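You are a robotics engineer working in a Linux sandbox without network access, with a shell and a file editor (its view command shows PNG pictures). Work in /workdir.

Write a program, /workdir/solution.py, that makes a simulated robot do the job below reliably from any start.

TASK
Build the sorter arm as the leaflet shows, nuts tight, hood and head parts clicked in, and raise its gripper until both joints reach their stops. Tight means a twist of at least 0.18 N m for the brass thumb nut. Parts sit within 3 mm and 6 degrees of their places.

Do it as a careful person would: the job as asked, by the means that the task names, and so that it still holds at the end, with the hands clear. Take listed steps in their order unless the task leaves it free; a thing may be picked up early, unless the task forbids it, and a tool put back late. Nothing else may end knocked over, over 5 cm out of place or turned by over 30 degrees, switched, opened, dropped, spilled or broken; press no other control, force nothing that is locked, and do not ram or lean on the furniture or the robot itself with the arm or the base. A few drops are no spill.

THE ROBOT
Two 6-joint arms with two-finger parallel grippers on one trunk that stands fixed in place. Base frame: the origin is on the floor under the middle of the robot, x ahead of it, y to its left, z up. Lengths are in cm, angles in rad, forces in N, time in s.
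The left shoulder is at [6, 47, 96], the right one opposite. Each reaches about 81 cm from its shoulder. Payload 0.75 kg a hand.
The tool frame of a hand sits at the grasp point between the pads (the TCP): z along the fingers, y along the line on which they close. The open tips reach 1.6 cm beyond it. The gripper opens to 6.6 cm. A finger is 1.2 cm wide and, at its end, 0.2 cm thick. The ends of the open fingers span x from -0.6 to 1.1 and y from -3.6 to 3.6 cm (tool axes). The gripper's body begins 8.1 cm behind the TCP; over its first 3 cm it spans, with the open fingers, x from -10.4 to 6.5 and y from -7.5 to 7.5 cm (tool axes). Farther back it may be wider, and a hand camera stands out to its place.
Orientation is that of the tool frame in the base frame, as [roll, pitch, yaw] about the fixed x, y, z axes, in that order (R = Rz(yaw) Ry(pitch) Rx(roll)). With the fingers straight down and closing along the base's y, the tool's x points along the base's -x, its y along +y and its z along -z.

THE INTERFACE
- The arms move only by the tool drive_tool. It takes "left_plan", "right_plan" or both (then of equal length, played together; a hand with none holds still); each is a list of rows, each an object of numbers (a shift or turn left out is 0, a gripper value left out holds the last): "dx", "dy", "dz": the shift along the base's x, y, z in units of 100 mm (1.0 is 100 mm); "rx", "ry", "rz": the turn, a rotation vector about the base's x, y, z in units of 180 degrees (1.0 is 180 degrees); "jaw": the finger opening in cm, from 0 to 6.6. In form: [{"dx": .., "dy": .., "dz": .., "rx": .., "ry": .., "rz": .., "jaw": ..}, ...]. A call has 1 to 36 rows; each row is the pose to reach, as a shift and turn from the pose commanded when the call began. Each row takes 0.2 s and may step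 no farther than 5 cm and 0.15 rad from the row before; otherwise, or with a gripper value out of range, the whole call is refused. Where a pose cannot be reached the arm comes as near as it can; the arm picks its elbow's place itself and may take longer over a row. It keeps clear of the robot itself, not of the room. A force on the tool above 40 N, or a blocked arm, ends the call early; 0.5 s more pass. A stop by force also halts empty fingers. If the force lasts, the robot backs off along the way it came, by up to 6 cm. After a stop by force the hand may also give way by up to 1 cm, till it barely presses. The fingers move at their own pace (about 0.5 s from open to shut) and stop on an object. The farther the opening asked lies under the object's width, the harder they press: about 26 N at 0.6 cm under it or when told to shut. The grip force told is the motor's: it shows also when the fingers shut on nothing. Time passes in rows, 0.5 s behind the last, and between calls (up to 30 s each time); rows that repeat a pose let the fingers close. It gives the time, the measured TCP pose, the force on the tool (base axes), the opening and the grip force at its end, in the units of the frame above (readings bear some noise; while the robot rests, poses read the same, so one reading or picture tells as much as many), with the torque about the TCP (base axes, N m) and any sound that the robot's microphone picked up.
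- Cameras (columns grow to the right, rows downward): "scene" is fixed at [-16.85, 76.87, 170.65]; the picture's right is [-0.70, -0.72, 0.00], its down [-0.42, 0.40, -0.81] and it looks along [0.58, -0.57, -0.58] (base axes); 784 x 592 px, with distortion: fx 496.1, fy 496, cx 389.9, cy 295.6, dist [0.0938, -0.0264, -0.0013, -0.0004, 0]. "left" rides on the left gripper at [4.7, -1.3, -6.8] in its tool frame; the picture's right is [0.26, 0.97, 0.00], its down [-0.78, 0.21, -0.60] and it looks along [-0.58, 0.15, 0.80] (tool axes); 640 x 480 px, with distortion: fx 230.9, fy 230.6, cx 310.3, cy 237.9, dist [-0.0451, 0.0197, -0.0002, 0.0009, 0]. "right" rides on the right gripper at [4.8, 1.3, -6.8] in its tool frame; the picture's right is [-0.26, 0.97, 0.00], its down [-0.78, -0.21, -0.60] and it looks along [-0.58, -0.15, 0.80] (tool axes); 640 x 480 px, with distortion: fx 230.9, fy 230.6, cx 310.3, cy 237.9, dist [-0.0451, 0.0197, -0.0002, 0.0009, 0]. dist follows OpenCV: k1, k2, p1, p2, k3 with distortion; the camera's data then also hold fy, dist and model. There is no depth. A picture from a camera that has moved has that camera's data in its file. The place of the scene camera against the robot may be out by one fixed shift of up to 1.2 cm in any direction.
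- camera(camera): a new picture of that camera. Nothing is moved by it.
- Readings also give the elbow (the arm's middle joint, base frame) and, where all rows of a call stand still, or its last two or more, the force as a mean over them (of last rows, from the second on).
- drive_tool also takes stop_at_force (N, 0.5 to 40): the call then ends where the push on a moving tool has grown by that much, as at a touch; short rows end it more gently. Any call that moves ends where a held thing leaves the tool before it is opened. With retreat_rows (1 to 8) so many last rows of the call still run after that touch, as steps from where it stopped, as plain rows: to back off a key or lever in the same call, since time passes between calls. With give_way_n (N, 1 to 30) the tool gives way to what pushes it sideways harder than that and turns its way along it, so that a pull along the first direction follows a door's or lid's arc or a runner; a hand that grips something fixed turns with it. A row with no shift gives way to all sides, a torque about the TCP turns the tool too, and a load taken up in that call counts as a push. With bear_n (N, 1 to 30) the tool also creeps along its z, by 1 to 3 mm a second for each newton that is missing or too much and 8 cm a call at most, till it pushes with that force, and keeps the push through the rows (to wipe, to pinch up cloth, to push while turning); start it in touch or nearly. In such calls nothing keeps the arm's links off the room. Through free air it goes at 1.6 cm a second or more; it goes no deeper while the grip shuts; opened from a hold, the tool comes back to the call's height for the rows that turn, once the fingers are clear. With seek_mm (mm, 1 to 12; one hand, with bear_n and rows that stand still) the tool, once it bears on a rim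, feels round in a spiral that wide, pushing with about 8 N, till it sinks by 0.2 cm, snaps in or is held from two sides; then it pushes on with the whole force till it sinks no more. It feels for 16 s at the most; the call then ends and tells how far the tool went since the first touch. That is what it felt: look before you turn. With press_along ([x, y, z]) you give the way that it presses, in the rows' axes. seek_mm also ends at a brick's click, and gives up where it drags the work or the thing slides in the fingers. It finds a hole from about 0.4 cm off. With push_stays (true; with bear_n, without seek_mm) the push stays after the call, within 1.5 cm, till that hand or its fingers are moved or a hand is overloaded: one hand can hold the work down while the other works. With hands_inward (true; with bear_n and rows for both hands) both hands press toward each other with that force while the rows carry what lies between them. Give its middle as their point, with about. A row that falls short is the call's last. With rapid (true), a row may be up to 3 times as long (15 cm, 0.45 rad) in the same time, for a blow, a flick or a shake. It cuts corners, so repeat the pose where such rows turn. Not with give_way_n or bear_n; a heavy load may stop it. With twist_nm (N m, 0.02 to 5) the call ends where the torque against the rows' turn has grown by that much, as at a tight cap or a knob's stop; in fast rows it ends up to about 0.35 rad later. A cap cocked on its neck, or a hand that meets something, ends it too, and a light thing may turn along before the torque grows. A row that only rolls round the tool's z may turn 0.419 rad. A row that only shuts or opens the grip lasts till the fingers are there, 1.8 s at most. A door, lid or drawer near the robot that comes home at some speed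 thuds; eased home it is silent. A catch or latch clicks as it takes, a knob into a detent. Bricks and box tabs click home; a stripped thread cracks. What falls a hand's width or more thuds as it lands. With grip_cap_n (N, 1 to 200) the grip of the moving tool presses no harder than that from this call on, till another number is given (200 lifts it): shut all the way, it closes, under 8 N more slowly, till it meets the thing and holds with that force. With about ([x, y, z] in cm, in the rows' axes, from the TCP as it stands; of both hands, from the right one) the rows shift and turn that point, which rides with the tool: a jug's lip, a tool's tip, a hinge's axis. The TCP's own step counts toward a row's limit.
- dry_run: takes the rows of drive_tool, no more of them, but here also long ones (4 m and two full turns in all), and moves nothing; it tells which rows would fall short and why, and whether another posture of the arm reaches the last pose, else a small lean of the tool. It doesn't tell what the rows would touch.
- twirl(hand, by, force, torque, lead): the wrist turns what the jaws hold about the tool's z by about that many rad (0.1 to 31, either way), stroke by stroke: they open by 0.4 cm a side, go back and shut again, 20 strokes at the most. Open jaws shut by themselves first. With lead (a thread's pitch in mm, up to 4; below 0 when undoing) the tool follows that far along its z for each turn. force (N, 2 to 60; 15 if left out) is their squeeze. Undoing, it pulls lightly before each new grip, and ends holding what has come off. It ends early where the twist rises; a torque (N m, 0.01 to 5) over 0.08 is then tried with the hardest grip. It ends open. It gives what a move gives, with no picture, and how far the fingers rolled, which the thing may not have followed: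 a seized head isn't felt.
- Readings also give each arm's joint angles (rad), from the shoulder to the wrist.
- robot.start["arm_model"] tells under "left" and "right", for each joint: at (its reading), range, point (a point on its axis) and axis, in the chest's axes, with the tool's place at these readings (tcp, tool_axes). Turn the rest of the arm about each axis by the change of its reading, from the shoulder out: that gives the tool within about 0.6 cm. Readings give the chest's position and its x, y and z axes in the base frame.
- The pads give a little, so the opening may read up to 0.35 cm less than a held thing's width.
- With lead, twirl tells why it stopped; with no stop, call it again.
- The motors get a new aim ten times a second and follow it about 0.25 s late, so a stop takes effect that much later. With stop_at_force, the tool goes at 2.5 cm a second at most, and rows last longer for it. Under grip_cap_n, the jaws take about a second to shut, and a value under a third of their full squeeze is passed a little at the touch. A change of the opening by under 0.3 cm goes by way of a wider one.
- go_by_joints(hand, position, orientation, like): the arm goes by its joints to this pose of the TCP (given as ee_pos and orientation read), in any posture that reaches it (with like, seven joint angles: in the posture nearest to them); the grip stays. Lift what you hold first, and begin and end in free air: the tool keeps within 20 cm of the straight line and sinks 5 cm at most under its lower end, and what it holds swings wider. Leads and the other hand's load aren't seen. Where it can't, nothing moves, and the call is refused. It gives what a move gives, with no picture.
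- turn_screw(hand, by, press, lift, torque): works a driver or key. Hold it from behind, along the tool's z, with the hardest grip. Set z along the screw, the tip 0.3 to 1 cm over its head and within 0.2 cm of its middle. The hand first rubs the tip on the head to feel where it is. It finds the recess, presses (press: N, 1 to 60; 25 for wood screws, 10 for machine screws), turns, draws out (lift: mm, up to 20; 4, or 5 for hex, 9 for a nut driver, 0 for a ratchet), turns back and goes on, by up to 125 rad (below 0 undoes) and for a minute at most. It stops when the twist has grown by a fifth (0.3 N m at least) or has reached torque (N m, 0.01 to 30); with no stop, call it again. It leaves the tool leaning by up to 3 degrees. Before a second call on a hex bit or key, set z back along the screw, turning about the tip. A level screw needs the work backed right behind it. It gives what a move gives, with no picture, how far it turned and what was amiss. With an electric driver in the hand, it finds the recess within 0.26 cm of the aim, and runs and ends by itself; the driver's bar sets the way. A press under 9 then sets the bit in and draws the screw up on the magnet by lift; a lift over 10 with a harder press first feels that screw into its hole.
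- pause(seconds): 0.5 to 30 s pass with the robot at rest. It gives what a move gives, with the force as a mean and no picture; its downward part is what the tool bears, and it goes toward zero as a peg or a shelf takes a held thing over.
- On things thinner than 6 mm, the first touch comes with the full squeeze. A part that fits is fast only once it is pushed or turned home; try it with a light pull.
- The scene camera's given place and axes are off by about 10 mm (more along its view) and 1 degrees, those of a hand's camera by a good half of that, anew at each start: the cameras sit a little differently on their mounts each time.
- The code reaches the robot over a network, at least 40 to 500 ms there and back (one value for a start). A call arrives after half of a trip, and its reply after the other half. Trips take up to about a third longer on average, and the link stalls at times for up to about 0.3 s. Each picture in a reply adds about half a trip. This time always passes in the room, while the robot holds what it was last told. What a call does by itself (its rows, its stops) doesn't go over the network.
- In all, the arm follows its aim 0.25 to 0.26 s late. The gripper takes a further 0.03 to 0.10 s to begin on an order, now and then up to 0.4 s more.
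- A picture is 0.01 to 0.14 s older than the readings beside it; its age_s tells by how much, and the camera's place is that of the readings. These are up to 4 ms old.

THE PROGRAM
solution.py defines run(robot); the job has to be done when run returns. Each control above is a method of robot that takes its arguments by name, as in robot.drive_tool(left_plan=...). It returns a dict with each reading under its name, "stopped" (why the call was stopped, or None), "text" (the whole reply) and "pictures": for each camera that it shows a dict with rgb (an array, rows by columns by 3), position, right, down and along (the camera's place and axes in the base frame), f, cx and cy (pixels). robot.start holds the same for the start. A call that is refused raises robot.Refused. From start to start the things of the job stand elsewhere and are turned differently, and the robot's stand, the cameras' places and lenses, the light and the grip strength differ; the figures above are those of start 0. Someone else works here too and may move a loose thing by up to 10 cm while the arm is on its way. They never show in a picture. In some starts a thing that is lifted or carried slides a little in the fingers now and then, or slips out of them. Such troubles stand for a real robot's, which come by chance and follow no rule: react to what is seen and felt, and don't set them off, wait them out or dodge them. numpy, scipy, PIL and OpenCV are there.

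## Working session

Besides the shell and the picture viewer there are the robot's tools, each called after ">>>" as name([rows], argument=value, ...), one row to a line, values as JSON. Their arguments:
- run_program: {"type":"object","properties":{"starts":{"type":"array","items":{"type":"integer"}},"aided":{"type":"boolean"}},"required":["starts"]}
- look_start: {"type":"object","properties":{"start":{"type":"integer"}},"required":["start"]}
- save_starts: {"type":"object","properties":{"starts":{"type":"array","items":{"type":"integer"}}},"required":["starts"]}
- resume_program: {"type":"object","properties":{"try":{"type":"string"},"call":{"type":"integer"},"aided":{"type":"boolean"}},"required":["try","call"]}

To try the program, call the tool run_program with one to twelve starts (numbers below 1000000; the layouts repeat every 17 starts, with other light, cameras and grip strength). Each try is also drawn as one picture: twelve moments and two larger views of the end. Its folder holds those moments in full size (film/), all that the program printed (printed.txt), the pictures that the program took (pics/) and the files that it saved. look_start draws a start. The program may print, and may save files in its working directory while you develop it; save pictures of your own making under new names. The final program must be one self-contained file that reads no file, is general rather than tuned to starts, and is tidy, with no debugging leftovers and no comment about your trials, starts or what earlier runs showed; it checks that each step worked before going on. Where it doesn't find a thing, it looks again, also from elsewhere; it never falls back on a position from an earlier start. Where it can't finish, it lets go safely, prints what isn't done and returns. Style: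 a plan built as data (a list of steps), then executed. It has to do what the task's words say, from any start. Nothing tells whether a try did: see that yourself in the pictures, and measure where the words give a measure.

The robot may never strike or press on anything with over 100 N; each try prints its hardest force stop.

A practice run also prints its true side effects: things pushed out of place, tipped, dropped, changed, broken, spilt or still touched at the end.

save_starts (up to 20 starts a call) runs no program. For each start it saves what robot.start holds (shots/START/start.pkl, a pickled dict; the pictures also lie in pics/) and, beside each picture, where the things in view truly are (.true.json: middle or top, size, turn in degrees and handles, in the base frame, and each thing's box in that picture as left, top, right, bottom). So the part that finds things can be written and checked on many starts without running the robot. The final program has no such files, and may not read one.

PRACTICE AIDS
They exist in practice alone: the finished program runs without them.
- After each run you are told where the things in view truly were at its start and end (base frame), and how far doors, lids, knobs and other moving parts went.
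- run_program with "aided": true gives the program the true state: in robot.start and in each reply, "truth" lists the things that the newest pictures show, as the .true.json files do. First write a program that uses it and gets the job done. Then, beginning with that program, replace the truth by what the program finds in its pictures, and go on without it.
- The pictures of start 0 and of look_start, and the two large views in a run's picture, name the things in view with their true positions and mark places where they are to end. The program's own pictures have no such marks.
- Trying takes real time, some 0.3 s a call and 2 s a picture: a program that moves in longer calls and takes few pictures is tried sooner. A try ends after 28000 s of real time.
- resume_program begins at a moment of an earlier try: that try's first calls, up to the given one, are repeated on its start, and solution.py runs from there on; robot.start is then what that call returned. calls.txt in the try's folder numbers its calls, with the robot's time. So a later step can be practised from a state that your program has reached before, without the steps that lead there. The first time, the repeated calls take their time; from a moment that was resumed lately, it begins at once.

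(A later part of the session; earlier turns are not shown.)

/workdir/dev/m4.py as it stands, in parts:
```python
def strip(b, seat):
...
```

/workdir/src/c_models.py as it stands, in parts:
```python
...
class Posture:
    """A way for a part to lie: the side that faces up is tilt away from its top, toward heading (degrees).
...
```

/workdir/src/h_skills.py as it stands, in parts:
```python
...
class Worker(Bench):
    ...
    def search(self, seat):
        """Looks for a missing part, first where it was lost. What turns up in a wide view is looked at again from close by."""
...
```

>>> run_program(starts=[0,1,4,11,20,23], aided=true)

```text
start 0: the program ran to its end; ended at 641 s after 322 calls; force stops 0; side effects: none; picture: runs/032_start0/film.png
truly, at the start (base frame, cm): sorter arm base middle [51.5, 11.1, 81.4], turned -90.0 degrees; large servo middle [45.1, 55.2, 76.6], turned 104.0 degrees; servo strap middle [54.1, 49.5, 76.5], turned -90.0 degrees; large servo middle [45.8, 37.2, 76.6], turned 84.0 degrees; servo strap middle [59.1, 49.5, 76.5], turned -90.0 degrees; turret servo middle [46.5, -15.0, 78.4], turned -90.0 degrees; servo board middle [58.9, -39.1, 76.5], turned 91.0 degrees; battery pack middle [47.6, -21.9, 76.4], turned 89.0 degrees; brass thumb nut middle [59.2, 61.9, 75.7], turned -137.0 degrees; brass thumb nut middle [54.2, 36.1, 76.1], turned -117.0 degrees; board hood middle [57.3, -25.5, 76.9], turned -90.0 degrees; wrist servo middle [43.1, -42.4, 76.6], turned -125.0 degrees; wrist camera middle [53.3, -32.9, 77.6], turned -11.0 degrees; claw gripper middle [44.5, -33.9, 76.5], turned -95.0 degrees; upper arm middle [52.5, 15.2, 89.7], turned to -0.0 degrees (shut 0.0, open 30.0); forearm middle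 [52.5, 3.2, 87.8], turned to -0.0 degrees (shut 0.0, open 25.0)
truly, at the end (base frame, cm): sorter arm base middle [51.5, 11.1, 81.4], turned -90.0 degrees; large servo middle [45.1, 55.2, 76.6], turned 104.0 degrees; servo strap middle [54.1, 49.5, 76.5], turned -90.0 degrees; large servo middle [45.8, 37.2, 76.6], turned 84.0 degrees; servo strap middle [59.1, 49.5, 76.5], turned -90.0 degrees; servo board middle [58.9, -39.1, 76.4], turned 91.0 degrees; battery pack middle [45.6, -0.7, 78.1], turned 90.0 degrees; brass thumb nut middle [59.1, 62.0, 75.7], turned -138.0 degrees; brass thumb nut middle [54.2, 36.1, 76.1], turned -117.0 degrees; board hood middle [57.3, -25.5, 76.9], turned -90.0 degrees; wrist servo middle [52.5, 0.5, 86.5], turned -91.0 degrees; wrist camera middle [52.5, -2.4, 87.1], turned -90.0 degrees; claw gripper middle [44.6, -33.9, 76.5], turned -95.0 degrees; forearm middle [52.5, 3.2, 87.8], turned to 0.2 degrees (shut 0.0, open 25.0); cross screwdriver middle [66.5, -10.0, 76.5], turned -82.0 degrees; cream head tray middle [51.5, -24.5, 75.6], turned -90.0 degrees
truly, parts that move: upper arm turns from 0 (shut) to 30 (open) degrees: -0 at the start, -0 to 0.2 on the way, 0.1 at the end; forearm turns from 0 (shut) to 25 (open) degrees: -0 at the start, -0 to 0.2 on the way, 0.2 at the end; controller power button slides from 0 (shut) to 2 (open) mm: -0 at the start, -0 to -0 on the way, -0 at the end
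turret servo in its pocket: it lies the other way round
turret servo in its pocket: it lies the other way round

start 1: the program ran to its end; ended at 873 s after 419 calls; force stops 0; side effects: none; picture: runs/032_start1/film.png
truly, at the start (base frame, cm): sorter arm base middle [51.5, 6.1, 81.4], turned -90.0 degrees; large servo middle [47.1, 48.6, 76.6], turned -32.0 degrees; servo strap middle [53.7, 44.5, 76.5], turned -90.0 degrees; large servo middle [45.5, 35.5, 76.6], turned 90.0 degrees; servo strap middle [58.7, 44.5, 76.5], turned -90.0 degrees; turret servo middle [46.5, -20.0, 78.4], turned -90.0 degrees; servo board middle [57.0, -21.3, 77.0], turned -90.0 degrees; battery pack middle [48.4, -28.1, 76.4], turned 53.0 degrees; brass thumb nut middle [58.3, 34.2, 76.1], turned 162.0 degrees; board hood middle [57.3, -30.5, 76.9], turned -90.0 degrees; wrist servo middle [38.9, -31.7, 76.6], turned 146.0 degrees; wrist camera middle [48.9, -46.4, 77.2], turned -101.0 degrees; claw gripper middle [48.7, -37.6, 76.5], turned -90.0 degrees; forearm middle [52.5, -1.8, 87.8], turned to -0.0 degrees (shut 0.0, open 25.0); upper arm middle [52.5, 10.2, 89.7], turned to -0.0 degrees (shut 0.0, open 30.0); cream head tray middle [51.5, -29.5, 75.6], turned -90.0 degrees
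truly, at the end (base frame, cm): sorter arm base middle [51.5, 6.1, 81.4], turned -90.0 degrees; large servo middle [47.1, 48.5, 76.6], turned -32.0 degrees; servo strap middle [53.7, 44.5, 76.5], turned -90.0 degrees; large servo middle [45.5, 35.5, 76.6], turned 90.0 degrees; servo strap middle [58.7, 44.5, 76.5], turned -90.0 degrees; turret servo middle [51.5, 21.3, 80.1], turned -90.0 degrees; servo board middle [57.0, -21.3, 77.0], turned -90.0 degrees; battery pack middle [45.6, -5.6, 78.1], turned 90.0 degrees; brass thumb nut middle [58.2, 34.3, 76.1], turned 162.0 degrees; board hood middle [57.3, -30.5, 76.9], turned -90.0 degrees; wrist servo middle [52.5, -4.5, 86.4], turned -90.0 degrees; wrist camera middle [52.5, -6.9, 87.2], turned -90.0 degrees; claw gripper middle [48.7, -37.5, 76.5], turned -90.0 degrees; forearm middle [52.5, -1.8, 87.8], turned to -0.0 degrees (shut 0.0, open 25.0); upper arm middle [52.5, 10.2, 89.7], turned to -0.0 degrees (shut 0.0, open 30.0); cross screwdriver middle [66.5, -15.0, 76.5], turned -82.0 degrees
truly, parts that move: forearm turns from 0 (shut) to 25 (open) degrees: -0 at the start, -0 to -0 on the way, -0 at the end; upper arm turns from 0 (shut) to 30 (open) degrees: -0 at the start, -0 to -0 on the way, -0 at the end; controller power button slides from 0 (shut) to 2 (open) mm: -0 at the start, -0 to -0 on the way, -0 at the end
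wc: the fingers do not get round the wrist camera

start 4: the program ran to its end; ended at 333 s after 152 calls; force stops 0; side effects: none; picture: runs/032_start4/film.png
truly, at the start (base frame, cm): sorter arm base middle [41.5, 6.0, 81.4], turned -90.0 degrees; large servo middle [35.8, 49.3, 76.6], turned -90.0 degrees; servo strap middle [43.2, 47.1, 76.5], turned -90.0 degrees; large servo middle [34.2, 38.1, 76.6], turned 87.0 degrees; servo strap middle [48.2, 47.2, 76.5], turned -90.0 degrees; turret servo middle [33.3, -20.4, 78.4], turned -176.0 degrees; servo board middle [45.4, -17.6, 76.9], turned 141.0 degrees; battery pack middle [39.7, -29.7, 76.4], turned -90.0 degrees; brass thumb nut middle [45.3, 36.3, 76.1], turned -117.0 degrees; brass thumb nut middle [48.6, 31.3, 76.2], turned 84.0 degrees; board hood middle [39.6, -49.1, 76.5], turned -48.0 degrees; wrist servo middle [45.6, -37.8, 77.0], turned -130.0 degrees; claw gripper middle [45.6, -30.2, 76.5], turned -96.0 degrees; forearm middle [42.5, -1.8, 87.8], turned to -0.0 degrees (shut 0.0, open 25.0); upper arm middle [42.5, 10.2, 89.7], turned to -0.0 degrees (shut 0.0, open 30.0); cream head tray middle [41.5, -29.5, 75.6], turned -90.0 degrees
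truly, at the end (base frame, cm): sorter arm base middle [41.5, 6.0, 81.4], turned -90.0 degrees; large servo middle [35.8, 49.3, 76.6], turned -90.0 degrees; servo strap middle [43.2, 47.1, 76.5], turned -90.0 degrees; large servo middle [34.2, 38.1, 76.6], turned 87.0 degrees; servo strap middle [48.2, 47.2, 76.5], turned -90.0 degrees; turret servo middle [41.5, 21.3, 80.1], turned -91.0 degrees; servo board middle [45.4, -17.6, 76.9], turned 141.0 degrees; battery pack middle [36.5, -0.9, 78.6], turned -179.0 degrees; brass thumb nut middle [45.3, 36.3, 76.1], turned -117.0 degrees; brass thumb nut middle [48.6, 31.3, 76.2], turned 84.0 degrees; wrist servo middle [45.6, -37.8, 77.0], turned -130.0 degrees; claw gripper middle [45.6, -30.2, 76.5], turned -96.0 degrees; forearm middle [42.5, -1.8, 87.8], turned to -0.0 degrees (shut 0.0, open 25.0); upper arm middle [42.5, 10.2, 89.7], turned to -0.0 degrees (shut 0.0, open 30.0); cross screwdriver middle [56.5, -15.0, 76.5], turned -82.0 degrees; cream head tray middle [41.5, -29.5, 75.6], turned -90.0 degrees
truly, parts that move: forearm turns from 0 (shut) to 25 (open) degrees: -0 at the start, -0 to -0 on the way, -0 at the end; upper arm turns from 0 (shut) to 30 (open) degrees: -0 at the start, -0 to -0 on the way, -0 at the end
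battery in its bay: the battery lies tilted
battery in its bay: no hand can take the battery
battery in its bay: no hand can take the battery
battery in its bay: no hand can take the battery
battery in its bay: no hand can take the battery
battery in its bay: no hand can take the battery
battery in its bay: no hand can take the battery
battery in its bay: no hand can take the battery

start 11: the program ran to its end; ended at 677 s after 334 calls; force stops 0; side effects: none; picture: runs/032_start11/film.png
truly, at the start (base frame, cm): sorter arm base middle [51.5, 1.1, 81.4], turned -90.0 degrees; large servo middle [46.7, 41.7, 76.6], turned -90.0 degrees; servo strap middle [54.1, 39.5, 76.5], turned -90.0 degrees; large servo middle [45.9, 32.0, 76.6], turned 166.0 degrees; servo strap middle [59.1, 39.5, 76.5], turned -90.0 degrees; turret servo middle [47.5, -21.8, 78.4], turned -90.0 degrees; servo board middle [56.5, -24.0, 77.0], turned -91.0 degrees; battery pack middle [44.3, -31.0, 76.4], turned -91.0 degrees; brass thumb nut middle [53.1, 27.5, 76.1], turned -90.0 degrees; brass thumb nut middle [49.4, 53.8, 75.7], turned 68.0 degrees; board hood middle [49.7, -55.6, 76.5], turned -102.0 degrees; wrist servo middle [55.3, -34.0, 77.0], turned 104.0 degrees; wrist camera middle [56.9, -50.9, 77.2], turned 104.0 degrees; forearm middle [52.5, -6.8, 87.8], turned to -0.0 degrees (shut 0.0, open 25.0); upper arm middle [52.5, 5.2, 89.7], turned to -0.0 degrees (shut 0.0, open 30.0); grey servo tray middle [51.5, 35.5, 75.6], turned -90.0 degrees
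truly, at the end (base frame, cm): sorter arm base middle [51.6, 1.1, 81.4], turned -90.0 degrees; large servo middle [46.7, 41.7, 76.6], turned -90.0 degrees; servo strap middle [54.1, 39.5, 76.5], turned -90.0 degrees; large servo middle [45.9, 32.0, 76.6], turned 166.0 degrees; servo strap middle [59.1, 39.5, 76.5], turned -90.0 degrees; turret servo middle [51.5, 16.4, 80.1], turned -89.0 degrees; servo board middle [56.5, -24.0, 77.0], turned -91.0 degrees; battery pack middle [45.6, -10.7, 78.1], turned -90.0 degrees; brass thumb nut middle [53.1, 27.5, 76.1], turned -90.0 degrees; brass thumb nut middle [49.3, 53.8, 75.7], turned 69.0 degrees; wrist servo middle [52.6, -9.5, 86.4], turned -90.0 degrees; wrist camera middle [52.6, -12.3, 87.0], turned -90.0 degrees; claw gripper middle [48.0, -40.1, 76.5], turned -91.0 degrees; forearm middle [52.6, -6.8, 87.8], turned to -0.0 degrees (shut 0.0, open 25.0); upper arm middle [52.5, 5.2, 89.7], turned to -0.0 degrees (shut 0.0, open 30.0); cross screwdriver middle [66.5, -20.0, 76.5], turned -82.0 degrees
truly, parts that move: forearm turns from 0 (shut) to 25 (open) degrees: -0 at the start, -0 to -0 on the way, -0 at the end; upper arm turns from 0 (shut) to 30 (open) degrees: -0 at the start, -0 to -0 on the way, -0 at the end
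drop: the battery slipped out of the fingers

start 20: the program ran to its end; ended at 610 s after 310 calls; force stops 0; side effects: none; picture: runs/032_start20/film.png
truly, at the start (base frame, cm): sorter arm base middle [46.5, 6.1, 81.4], turned -90.0 degrees; large servo middle [41.2, 48.2, 76.6], turned -92.0 degrees; servo strap middle [48.5, 45.8, 76.5], turned -92.0 degrees; large servo middle [40.4, 39.7, 76.6], turned -81.0 degrees; servo strap middle [53.5, 45.6, 76.5], turned -92.0 degrees; turret servo middle [41.5, -20.0, 78.4], turned -90.0 degrees; servo board middle [49.1, -20.3, 76.9], turned -70.0 degrees; battery pack middle [39.9, -28.5, 76.4], turned -90.0 degrees; brass thumb nut middle [32.2, 24.6, 75.7], turned -44.0 degrees; brass thumb nut middle [54.1, 31.8, 76.1], turned -86.0 degrees; board hood middle [49.0, -35.9, 76.9], turned 173.0 degrees; wrist servo middle [33.6, 11.6, 76.6], turned 148.0 degrees; wrist camera middle [38.4, -36.3, 77.6], turned 29.0 degrees; claw gripper middle [47.6, -47.5, 76.1], turned 170.0 degrees; forearm middle [47.5, -1.8, 87.8], turned to -0.0 degrees (shut 0.0, open 25.0); upper arm middle [47.5, 10.2, 89.7], turned to -0.0 degrees (shut 0.0, open 30.0)
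truly, at the end (base frame, cm): sorter arm base middle [46.5, 6.1, 81.4], turned -90.0 degrees; large servo middle [41.2, 48.2, 76.6], turned -92.0 degrees; servo strap middle [48.5, 45.8, 76.5], turned -92.0 degrees; large servo middle [40.4, 39.7, 76.6], turned -81.0 degrees; servo strap middle [53.5, 45.6, 76.5], turned -92.0 degrees; turret servo middle [46.5, 21.4, 80.1], turned -89.0 degrees; servo board middle [48.9, -20.4, 76.9], turned -70.0 degrees; battery pack middle [40.5, -5.7, 78.1], turned 90.0 degrees; brass thumb nut middle [32.2, 24.7, 75.7], turned -43.0 degrees; brass thumb nut middle [54.1, 31.8, 76.1], turned -86.0 degrees; board hood middle [48.9, -36.0, 76.9], turned 173.0 degrees; wrist servo middle [47.5, -4.5, 86.4], turned -90.0 degrees; wrist camera middle [47.5, -7.3, 87.0], turned -90.0 degrees; claw gripper middle [47.6, -47.5, 76.1], turned 170.0 degrees; forearm middle [47.5, -1.8, 87.8], turned to 0.0 degrees (shut 0.0, open 25.0); upper arm middle [47.5, 10.2, 89.7], turned to -0.0 degrees (shut 0.0, open 30.0)
truly, parts that move: forearm turns from 0 (shut) to 25 (open) degrees: -0 at the start, -0 to 0.2 on the way, 0 at the end; upper arm turns from 0 (shut) to 30 (open) degrees: -0 at the start, -0 to -0 on the way, -0 at the end

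start 23: the program ran to its end; ended at 1095 s after 558 calls; force stops 0; side effects: none; picture: runs/032_start23/film.png
truly, at the start (base frame, cm): sorter arm base middle [41.5, 11.1, 81.4], turned -90.0 degrees; large servo middle [36.7, 50.3, 76.6], turned -91.0 degrees; servo strap middle [44.0, 48.0, 76.5], turned -91.0 degrees; large servo middle [38.5, 36.1, 76.6], turned 10.0 degrees; servo strap middle [49.0, 47.9, 76.5], turned -91.0 degrees; turret servo middle [38.9, -15.6, 78.4], turned -178.0 degrees; servo board middle [32.5, -35.9, 76.6], turned -88.0 degrees; battery pack middle [34.2, -23.6, 76.4], turned -91.0 degrees; brass thumb nut middle [42.4, 58.0, 75.9], turned -31.0 degrees; brass thumb nut middle [36.3, 43.4, 76.1], turned 148.0 degrees; board hood middle [46.5, -25.8, 76.9], turned -91.0 degrees; wrist servo middle [33.2, -15.0, 77.0], turned 47.0 degrees; wrist camera middle [37.2, -44.3, 77.2], turned -132.0 degrees; claw gripper middle [52.7, -41.6, 76.1], turned 38.0 degrees; upper arm middle [42.5, 15.2, 89.7], turned to -0.0 degrees (shut 0.0, open 30.0); forearm middle [42.5, 3.2, 87.8], turned to -0.0 degrees (shut 0.0, open 25.0)
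truly, at the end (base frame, cm): sorter arm base middle [41.5, 11.1, 81.4], turned -90.0 degrees; large servo middle [36.7, 50.3, 76.6], turned -91.0 degrees; servo strap middle [44.0, 48.0, 76.5], turned -91.0 degrees; large servo middle [38.5, 36.1, 76.6], turned 10.0 degrees; servo strap middle [49.0, 47.9, 76.5], turned -91.0 degrees; turret servo middle [41.5, 26.4, 80.1], turned -90.0 degrees; servo board middle [32.5, -35.9, 76.6], turned -88.0 degrees; battery pack middle [35.6, -0.7, 78.1], turned 90.0 degrees; brass thumb nut middle [42.4, 58.0, 75.9], turned -31.0 degrees; brass thumb nut middle [36.4, 43.4, 76.1], turned 149.0 degrees; board hood middle [46.6, -25.7, 76.9], turned -91.0 degrees; wrist servo middle [42.5, 0.6, 86.5], turned -89.0 degrees; wrist camera middle [42.5, -1.5, 87.2], turned -90.0 degrees; claw gripper middle [52.7, -41.6, 76.1], turned 38.0 degrees; forearm middle [42.5, 3.2, 87.8], turned to -0.0 degrees (shut 0.0, open 25.0); upper arm middle [42.5, 15.2, 89.7], turned to -0.0 degrees (shut 0.0, open 30.0)
truly, parts that move: upper arm turns from 0 (shut) to 30 (open) degrees: -0 at the start, -0 to -0 on the way, -0 at the end; forearm turns from 0 (shut) to 25 (open) degrees: -0 at the start, -0 to -0 on the way, -0 at the end; controller power button slides from 0 (shut) to 2 (open) mm: -0 at the start, -0 to -0 on the way, -0 at the end
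drop: the battery is not where it was
wc: the wrist camera does not sit in its place
wc: the wrist camera lies tilted
wc: the wrist camera lies tilted
wc: the wrist camera does not sit in its place
wc: it lies the other way round
wc: the wrist camera does not sit in its place
wc: the right arm does not reach
wc: the fingers did not close on the wrist camera
```

```bash
cd /workdir/runs; for d in 032_start{0,1,4,11,20,23}; do echo "== $d"; grep -E "LAY|LAID|found|TROUBLE|DROPPED|FETCHED|GAVE|FINI|stock| (left|right) -?[0-9]+/" $d/notes.txt | python -c "
import sys,re
for l in sys.stdin:
    l=re.sub(r', pinches=.*\)\)+','',l.strip()); l=l.replace('Posture(heading=','P(').replace('tilt=','')
    m=re.search(r\"'centre': (\[.*?\]).*'yaw': ([-\d.]+)\",l); t=re.search(r\"'tilt': (\d+)\",l)
    if m: l=l.split('{')[0]+f'{m[1]} t{t and t[1]} '+l.split('}')[-1]
    print(l[:110])
" | awk '!(/no hand can take the battery/ && s++)'; done
```

```text
== 032_start0
22 stock 13
22 LAY turret servo P(270, 76 right 33 1.98
39 LAID [46.0, -16.1, 78.1] t75 
45  found turret servo 0.70 P(270, 76 [47.64 -13.92 77.09]
45 turret servo right -90/-38 9.20 relay
50 TROUBLE turret servo in its pocket it lies the other way round
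51 turret servo right 90/-38 9.78 relay
55 TROUBLE turret servo in its pocket it lies the other way round
56 turret servo right -90/-38 10.28 relay
82 turret servo left 45/30 5.35
110 battery right -0/-10 2.56
125 DROPPED [45.1, -2.0, 78.9] t0  [12.90 -6.22 5.44]
135  found battery 0.84 P(0.0, 0.0 [45.40 -1.88 77.94]
135 battery right -0/-15 2.74
166  found thumb nut 0.78 P(0.0, 0.0 [59.22 62.18 76.20]
166 thumb nut left 30/0 0.71
178 FETCHED [59.1, 61.9, 79.6] t0 
184 LAY wrist servo P(90, 81 right 40 1.50
205 LAID [43.3, -41.9, 76.7] t81 
211  found wrist servo 0.66 P(90, 81 [43.76 -43.18 76.25]
211 wrist servo right 90/-50 8.16 relay
234 wrist servo right 180/45 3.15
259 LAY wrist camera P(180, 80 right 40 2.56
276 LAID [53.4, -33.1, 76.2] t80 
282  found wrist camera 0.78 P(180, 80 [53.88 -33.09 76.01]
282 wrist camera right -180/-45 7.99 relay
298 wrist camera right 180/35 1.85
322 FINISHED
== 032_start1
22 stock 13
22 LAY turret servo P(90, 76 right 28 1.98
41 LAID [45.0, -19.8, 78.1] t75 
47  found turret servo 0.67 P(90, 76 [48.02 -19.83 77.02]
47 turret servo right 90/-38 9.96 relay
78 turret servo left -90/40 5.49 relay
101 turret servo left 180/-20 1.26
135 battery right -0/-3 1.64
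150 DROPPED [45.0, -6.8, 78.9] t0  [12.89 -6.37 5.43]
152 battery right 180/6 4.32
186  found thumb nut 0.87 P(0.0, 0.0 [58.90 34.24 76.77]
186 thumb nut left -90/-6 1.72
201 FETCHED [58.3, 34.2, 80.0] t0 
208 LAY wrist servo P(270, 81 right 40 1.50
228 LAID [38.9, -31.6, 76.7] t81 
234  found wrist servo 0.66 P(270, 81 [40.72 -32.37 76.43]
234 wrist servo right -90/-45 5.75 relay
257 wrist servo right 90/40 2.06
278 LAY wrist camera P(180, 80 right 40 2.56
301 LAID [48.9, -46.1, 75.8] t80 
307  found wrist camera 0.88 P(180, 80 [49.74 -46.29 75.56]
307 wrist camera right -180/-80 14.97 relay
328 TROUBLE wc the fingers do not get round the wrist camera
333 wrist camera right -180/-45 13.63 relay
355 wrist camera right -0/-25 1.60
419 FINISHED
== 032_start4
22 stock 13
22 LAY turret servo P(0, 89 right 49 1.44
40 LAID [33.8, -20.6, 76.7] t97 
46  found turret servo 0.64 P(0, 89 [31.37 -20.84 76.84]
46 turret servo right 0/-54 10.72 relay
72 turret servo right 90/0 4.04 relay
91 turret servo left 180/-20 1.50
120 battery right -0/-3 1.75
133 DROPPED [36.5, -0.9, 78.6] t20  [6.86 -4.92 4.56]
142  found battery 0.54 P(0.0, 0.0 [36.59 -0.96 77.46]
142 battery right -0/-35 5.62
145 TROUBLE battery in its bay the battery lies tilted
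146 TROUBLE battery in its bay no hand can take the battery
152 GAVE UP battery in its bay
== 032_start11
22 stock 13
22 LAY turret servo P(0, 89 right 54 1.44
40 LAID [47.5, -22.1, 76.7] t97 
46  found turret servo 0.60 P(0, 89 [47.78 -19.42 76.64]
46 turret servo right 0/-54 14.39 relay
71 turret servo left 135/20 8.84
97 battery right -0/-3 1.78
109 TROUBLE drop the battery slipped out of the fingers
116  found battery 0.96 P(0.0, 0.0 [45.39 -30.67 75.33]
116 battery right 180/6 1.76
130 DROPPED [45.2, -10.8, 78.9] t0  [11.82 -6.39 4.47]
138  found battery 0.91 P(0.0, 0.0 [45.51 -10.67 77.94]
138 battery right -0/-6 2.07
168  found thumb nut 0.81 P(0.0, 0.0 [49.42 54.02 76.36]
168 thumb nut left 30/15 2.15
182 FETCHED [49.5, 53.8, 79.8] t0 
188 LAY wrist servo P(180, 90 right 50 3.60
207 LAID [55.9, -33.7, 76.1] t90 
213  found wrist servo 0.63 P(180, 90 [57.27 -33.05 75.93]
213 wrist servo right -180/-50 5.94 relay
235 wrist servo right 90/40 2.07
261 LAY wrist camera P(0, 90 right 50 2.56
282 LAID [57.3, -51.1, 75.9] t90 
288  found wrist camera 0.86 P(0, 90 [57.61 -51.10 75.43]
288 wrist camera right 0/-55 4.86 relay
312 wrist camera right -0/-15 0.69
334 FINISHED
== 032_start20
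22 stock 13
22 LAY turret servo P(90, 76 right 38 1.98
41 LAID [41.6, -20.8, 78.1] t75 
47  found turret servo 0.68 P(90, 76 [40.58 -18.65 77.17]
47 turret servo right 90/-38 8.63 relay
70 turret servo left -90/15 4.81
95 battery right -0/-3 1.77
109 DROPPED [40.2, -9.2, 78.9] t0  [15.40 -6.15 5.65]
112 battery right 180/25 4.12
141  found thumb nut 0.83 P(0.0, 0.0 [32.00 24.63 76.25]
141 thumb nut left -0/0 0.05
151 FETCHED [32.0, 24.6, 79.6] t1 
157 LAY wrist servo P(90, 81 left 40 1.50
176 LAID [33.7, 11.7, 76.7] t81 
182  found wrist servo 0.70 P(90, 81 [34.16 10.55 76.33]
182 wrist servo left 90/-40 7.20 relay
204 wrist servo right 180/6 2.75
243 LAY wrist camera P(180, 80 right 35 2.56
261 LAID [38.5, -36.5, 76.2] t80 
267  found wrist camera 0.79 P(180, 80 [38.42 -36.55 76.13]
267 wrist camera right -180/-45 4.51 relay
289 wrist camera right 180/6 0.74
310 FINISHED
== 032_start23
22 stock 13
22 LAY turret servo P(0, 89 right 54 1.44
40 LAID [39.0, -16.1, 76.5] t89 
46  found turret servo 0.63 P(0, 89 [38.47 -13.54 76.06]
46 turret servo right 0/-54 9.44 relay
67 turret servo left -0/0 3.54 relay
90 turret servo left 180/-20 1.12
114 battery right -0/-3 1.68
117 TROUBLE drop the battery is not where it was
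124  found battery 0.95 P(0.0, 0.0 [40.22 -26.17 75.31]
124 battery right 180/6 1.75
137 DROPPED [36.2, 0.3, 78.9] t0  [10.97 -5.28 3.90]
148  found battery 0.90 P(0.0, 0.0 [36.90 0.62 77.90]
148 battery right -0/-10 2.97
193  found thumb nut 0.82 P(0.0, 0.0 [36.51 43.83 76.73]
193 thumb nut left -0/0 0.11
204 FETCHED [36.3, 43.5, 80.1] t1 
210 LAY wrist servo P(270, 81 right 40 1.50
227 LAID [33.1, -14.6, 77.1] t81 
233  found wrist servo 0.72 P(270, 81 [34.39 -15.34 76.74]
233 wrist servo left 90/40 5.73 relay
258 wrist servo left 90/40 1.97
280 LAY wrist camera P(0, 90 right 50 2.56
298 LAID [37.4, -43.7, 75.9] t90 
304  found wrist camera 0.78 P(180, 80 [38.39 -43.38 75.55]
304 wrist camera right -180/-50 5.03 relay
326 wrist camera right 180/6 1.26
407 TROUBLE wc the wrist camera does not sit in its place
408 wrist camera right -0/-10 0.94
410 TROUBLE wc the wrist camera lies tilted
411 wrist camera right 180/10 1.46
413 TROUBLE wc the wrist camera lies tilted
414 wrist camera right -0/-10 1.50
466 TROUBLE wc the wrist camera does not sit in its place
467 wrist camera right -0/-10 2.25
471 TROUBLE wc it lies the other way round
472 wrist camera right 180/6 2.41
546 TROUBLE wc the wrist camera does not sit in its place
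547 wrist camera right -0/-15 3.54
549 TROUBLE wc the right arm does not reach
550 wrist camera right 180/40 4.53
558 TROUBLE wc the fingers did not close on the wrist camera
558 GAVE UP wc
```

```bash
cd /workdir && ls && wc -l src/*.py && cat mk.sh final.sh && cat src/a_kin.py src/b_solid.py
```

```text
__pycache__
dev
final.sh
mk.sh
pics
runs
shots
solution.py
src
src_bak1
src_bak2
src_bak3
src_bak4
src_bak5
src_bak6
src_bak7
start0
v
   143 src/a_kin.py
   140 src/b_solid.py
   241 src/c_models.py
   221 src/d_vision.py
   242 src/e_arm.py
   416 src/f_world.py
   383 src/g_plan.py
   601 src/h_skills.py
    53 src/i_main.py
  2440 total
#!/bin/bash
# usage: [R=run:call] mk.sh <letters> <dev files...>
cd /workdir; L=$1; shift
cat $(for c in $(echo $L | fold -w1); do ls src/${c}_*.py; done) dev/log.py dev/aid.py $(for f in "$@"; do echo dev/$f.py; done) > solution.py
if [ -n "$R" ]; then echo "_RESUME_AT = ${R#*:}; _RESUME = '$(base64 -w0 runs/${R%:*}/ck/${R#*:}.pkl)'" >> solution.py; else echo "_RESUME = None" >> solution.py; fi
python -m py_compile solution.py && wc -l solution.py
#!/bin/bash
cd /workdir; cat src/*.py | grep -v '# dev$' > solution.py; python -m py_compile solution.py && wc -l solution.py
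import functools
import itertools
import math
from collections import Counter
from dataclasses import dataclass, replace

import cv2
import numpy as np
from scipy.spatial import cKDTree
from scipy.spatial.transform import Rotation

DEG = math.pi / 180
UP = np.array([0, 0, 1.0])
DOWN = np.diag([-1.0, 1.0, -1.0])


# ---------------------------------------------------------------- rigid motions

def rot(vector):
    """Rotation matrix of a rotation vector."""
    return cv2.Rodrigues(np.asarray(vector, float).reshape(3, 1).copy())[0]


def rotvec(matrix):
    return Rotation.from_matrix(matrix[:3, :3]).as_rotvec()


def rot_x(a):
    c, s = math.cos(a), math.sin(a)
    return np.array([[1, 0, 0], [0, c, -s], [0, s, c]])


def rot_y(a):
    c, s = math.cos(a), math.sin(a)
    return np.array([[c, 0, s], [0, 1, 0], [-s, 0, c]])


def rot_z(a):
    c, s = math.cos(a), math.sin(a)
    return np.array([[c, -s, 0], [s, c, 0], [0, 0, 1]])


def pose(place=(0, 0, 0), axes=None):
    result = np.eye(4)
    result[:3, 3] = place
    if axes is not None:
        result[:3, :3] = axes
    return result


def inv(frame):
    return pose(-frame[:3, :3].T @ frame[:3, 3], frame[:3, :3].T)


def apply(frame, points):
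    return np.asarray(points, float) @ frame[:3, :3].T + frame[:3, 3]


def shifted(frame, by):
    return pose(frame[:3, 3] + by, frame[:3, :3])


def raised(frame, height):
    return shifted(frame, height * UP)


def nudged(frame, step):
    """The frame shifted by step[:3] and turned about its own origin by step[3:] (outer axes)."""
    return pose(frame[:3, 3] + step[:3], rot(step[3:]) @ frame[:3, :3])


def difference(frame, reference):
    """The step that nudges reference into frame."""
    return np.r_[frame[:3, 3] - reference[:3, 3], rotvec(frame[:3, :3] @ reference[:3, :3].T)]


def yaw_of(frame):
    return math.atan2(frame[1, 0], frame[0, 0])


def tilt_of(frame):
    return math.acos(max(-1.0, min(1.0, frame[2, 2])))


def norm(vector):
    return float(np.linalg.norm(vector))


def unit(vectors):
    vectors = np.asarray(vectors, float)
    return vectors / np.maximum(np.linalg.norm(vectors, axis=-1, keepdims=True), 1e-12)


# ---------------------------------------------------------------- arm kinematics

UPPER_ARM, ELBOW_SKEW, FOREARM, HAND = 30.594, 0.1974, 30.0, 20.0
JOINT_LOW = np.array([-3.05, -1.81, 0.04, -3.05, -1.83, -3.05])
JOINT_HIGH = np.array([3.05, 1.22, 2.6, 3.05, 2.19, 3.05])


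class Chain:
    """Waist, shoulder, elbow and a three-joint wrist; the left arm mirrors the right one."""

    def __init__(self, shoulder, sign):
        self.shoulder = np.array(shoulder, float)
        self.sign = sign

    def links(self, q):
        """Tool pose, and a point on each joint's axis and that axis."""
        s = self.sign
        waist = rot_z(s * q[0])
        elbow = self.shoulder + UPPER_ARM * waist @ rot_y(q[1] + ELBOW_SKEW)[:, 2]
        forearm = waist @ rot_y(q[1] + q[2]) @ rot_z(s * q[3])
        wrist = elbow + FOREARM * forearm[:, 2]
        hand = forearm @ rot_y(q[4]) @ rot_z(s * q[5])
        points = np.array([self.shoulder, self.shoulder, elbow, wrist, wrist, wrist])
        axes = np.array([s * waist[:, 2], waist[:, 1], waist[:, 1], s * forearm[:, 2], forearm[:, 1], s * hand[:, 2]])
        return pose(wrist + HAND * hand[:, 2], hand), points, axes

    def forward(self, q):
        return self.links(q)[0]

    def jacobian(self, q):
        tool, points, axes = self.links(q)
        return np.c_[np.cross(axes, tool[:3, 3] - points), axes].T

    def stretch(self, tool):
        """Distance from the shoulder to the wrist."""
        return norm(tool[:3, 3] - HAND * tool[:3, 2] - self.shoulder)

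    def inverse(self, tool, near=None):
        """Joint angles with the elbow up and the wrist bent forward; out of reach the arm points at the place."""
        x, y, z = tool[:3, 3] - HAND * tool[:3, 2] - self.shoulder
        span = min(math.sqrt(x * x + y * y + z * z), UPPER_ARM + FOREARM - 1e-6)
        bend = math.acos(max(-1.0, (span ** 2 - UPPER_ARM ** 2 - FOREARM ** 2) / (2 * UPPER_ARM * FOREARM)))
        lean = math.atan2(math.hypot(x, y), z) - math.atan2(FOREARM * math.sin(bend), UPPER_ARM + FOREARM * math.cos(bend))
        heading = math.atan2(y, x)
        m = (rot_z(heading) @ rot_y(lean + bend)).T @ tool[:3, :3]
        q = np.array([self.sign * heading, lean - ELBOW_SKEW, bend + ELBOW_SKEW, self.sign * math.atan2(m[1, 2], m[0, 2]),
                      math.acos(min(1.0, max(-1.0, m[2, 2]))), self.sign * math.atan2(m[2, 1], -m[2, 0])])
        if near is not None:
            q[[3, 5]] += 2 * math.pi * np.round((near - q)[[3, 5]] / (2 * math.pi))
        return q


# ---------------------------------------------------------------- solids made of convex pieces

NOTHING, PLAIN, METAL, WOOD, ORANGE, BRASS, BLACK, WHITE, BLUE, GREEN, YELLOW, RED, GLASS, FINGER, HOLE, KNURL = range(16)


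def rectangle(x, y, z):
    return np.array([(x[0], y[0], z), (x[1], y[0], z), (x[1], y[1], z), (x[0], y[1], z)], float)


def box(material, x, y, z):
    """A piece is (material, one end's outline, the other end's outline, whether its sides are round).
    A single number for x or y is half the width about zero."""
    x, y = [(-a, a) if np.isscalar(a) else a for a in (x, y)]
    return material, rectangle(x, y, z[0]), rectangle(x, y, z[1]), False


def bevelled(material, x, y, height, bevel):
    def level(inset, z):
        a, b, c = x - inset, y - inset, bevel - 0.5 * inset
        return np.array([(a, b - c, z), (a - c, b, z), (c - a, b, z), (-a, b - c, z),
                         (-a, c - b, z), (c - a, -b, z), (a - c, -b, z), (a, c - b, z)])
    levels = level(bevel, 0), level(0, bevel), level(0, height - bevel), level(bevel, height)
    return [(material, low, high, False) for low, high in zip(levels, levels[1:])]


def slab(material, outline, axis, span):
    """A convex outline in the two other axes, drawn out along one axis."""
    return material, *[np.insert(np.array(outline, float), axis, level, axis=1) for level in span], False


def rod(material, start, end, radius, sides=16):
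    start, end = np.array(start, float), np.array(end, float)
    along = unit(end - start)
    first = unit(np.cross(along, (0, 1, 0) if abs(along[1]) < 0.9 else (1, 0, 0)))
    angles = np.arange(sides)[:, None] * 2 * math.pi / sides
    ring = (np.cos(angles) * first + np.sin(angles) * np.cross(along, first)) / math.cos(math.pi / sides) ** 0.67
    return material, start + radius * ring, end + radius * ring, True


def peg(material, x, y, z, radius, sides=16):
    return rod(material, (x, y, z[0]), (x, y, z[1]), radius, sides)


def moved(frame, pieces):
    return [(material, apply(frame, a), apply(frame, b), smooth) for material, a, b, smooth in pieces]


class Solid:
    def __init__(self, pieces):
        self.pieces = pieces
        corners, normals, anchors, edges, starts = [], [], [], [], []
        for index, (_, a, b, smooth) in enumerate(pieces):
            n, v, f = len(a), len(corners), len(normals)
            middle = (a.mean(0) + b.mean(0)) / 2
            sides = np.cross(np.roll(b, -1, 0) - a, b - np.roll(a, -1, 0))
            caps = [np.cross(e - e.mean(0), np.roll(e, -1, 0) - e.mean(0)).sum(0) for e in (a, b)]
            points = np.r_[a, a[:1], b[:1]]
            outward = unit(np.r_[sides, caps])
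            outward *= np.sign(((points - middle) * outward).sum(1))[:, None]
            starts.append(f)
            corners += [*a, *b]
            normals += list(outward)
            anchors += list(points)
            for i in range(n):
                j = (i + 1) % n
                edges += [(v + i, v + j, f + i, f + n, index, 0), (v + n + i, v + n + j, f + i, f + n + 1, index, 0),
                          (v + j, v + n + j, f + i, f + j, index, smooth)]
        self.corners, self.normals, self.edges = np.array(corners), np.array(normals), np.array(edges, int)
        self.offsets = (self.normals * anchors).sum(1)
        self.starts = np.array(starts)
        self.counts = np.diff(np.r_[self.starts, len(normals)])
        self.materials = np.array([p[0] for p in pieces])
        clouds = [np.r_[p[1], p[2]] for p in pieces]
        self.middles = np.array([(c.min(0) + c.max(0)) / 2 for c in clouds])
        self.radii = np.array([np.linalg.norm(c - m, axis=1).max() for c, m in zip(clouds, self.middles)])
        self.low, self.high = self.corners.min(0), self.corners.max(0)

    def planes(self, index):
        span = slice(self.starts[index], self.starts[index] + self.counts[index])
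        return self.normals[span], self.offsets[span]

    def cast(self, origin, rays):
        """Distance along each unit ray to the first piece that it meets, and that piece (-1: none)."""
        depth, piece = np.full(len(rays), np.inf), np.full(len(rays), -1)
        to = self.middles - origin
        along = rays @ to.T
        near = (to * to).sum(1) - along * np.abs(along) < self.radii ** 2
        for index in np.flatnonzero(near.any(0)):
            chosen = np.flatnonzero(near[:, index])
            normals, offsets = self.planes(index)
            rate = normals @ rays[chosen].T
            reach = (offsets - normals @ origin)[:, None] / np.where(rate == 0, 1e-12, rate)
            enter = np.where(rate < 0, reach, 0).max(0)
            hit = (enter < np.where(rate >= 0, reach, np.inf).min(0)) & (enter < depth[chosen])
            depth[chosen[hit]], piece[chosen[hit]] = enter[hit], index
        return depth, piece

    def distance(self, points, within=3.0):
        """How far each point lies outside the solid (a lower bound, at most within)."""
        result = np.full(len(points), float(within))
        close = np.flatnonzero(((points > self.low - within) & (points < self.high + within)).all(1))
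        if len(close):
            points = points[close]
            square = (points ** 2).sum(1)[:, None] - 2 * points @ self.middles.T + (self.middles ** 2).sum(1)
            near = square < (self.radii + within) ** 2
            for index in np.flatnonzero(near.any(0)):
                chosen = np.flatnonzero(near[:, index])
                normals, offsets = self.planes(index)
                gap = (normals @ points[chosen].T - offsets[:, None]).max(0)
                result[close[chosen]] = np.minimum(result[close[chosen]], gap)
        return result

    def points(self):
        """Points along all edges and in the middle of each piece, for clearance checks."""
        spacing = 0.6
        a, b = self.corners[self.edges[:, 0]], self.corners[self.edges[:, 1]]
        counts = np.ceil(np.linalg.norm(b - a, axis=1) / spacing).astype(int) + 1
        points = np.concatenate([np.linspace(p, q, n) for p, q, n in zip(a, b, counts)])
        return np.r_[self.middles, points[np.unique(np.round(points / (0.6 * spacing)), axis=0, return_index=True)[1]]]


def gap_between(solid, frame, other, within):
    """The clearance (at most within) between a solid at that pose in the other's frame, and the other."""
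    corners = apply(frame, solid.corners)
    if (corners.min(0) > other.high + within).any() or (corners.max(0) < other.low - within).any():
        return within
    return min(other.distance(apply(frame, solid.points), within).min(), solid.distance(apply(inv(frame), other.points), within).min())


def cast_all(things, rays):
    """things: (solid, pose in the camera's frame). Gives depth, material and the number of the thing."""
    depth, material, which = np.full(len(rays), np.inf), np.zeros(len(rays), int), np.full(len(rays), -1)
    for number, (solid, frame) in enumerate(things):
        reach, piece = solid.cast(inv(frame)[:3, 3], rays @ frame[:3, :3])
        nearer = reach < depth
        depth[nearer], material[nearer], which[nearer] = reach[nearer], solid.materials[piece[nearer]], number
    return depth, material, which
```

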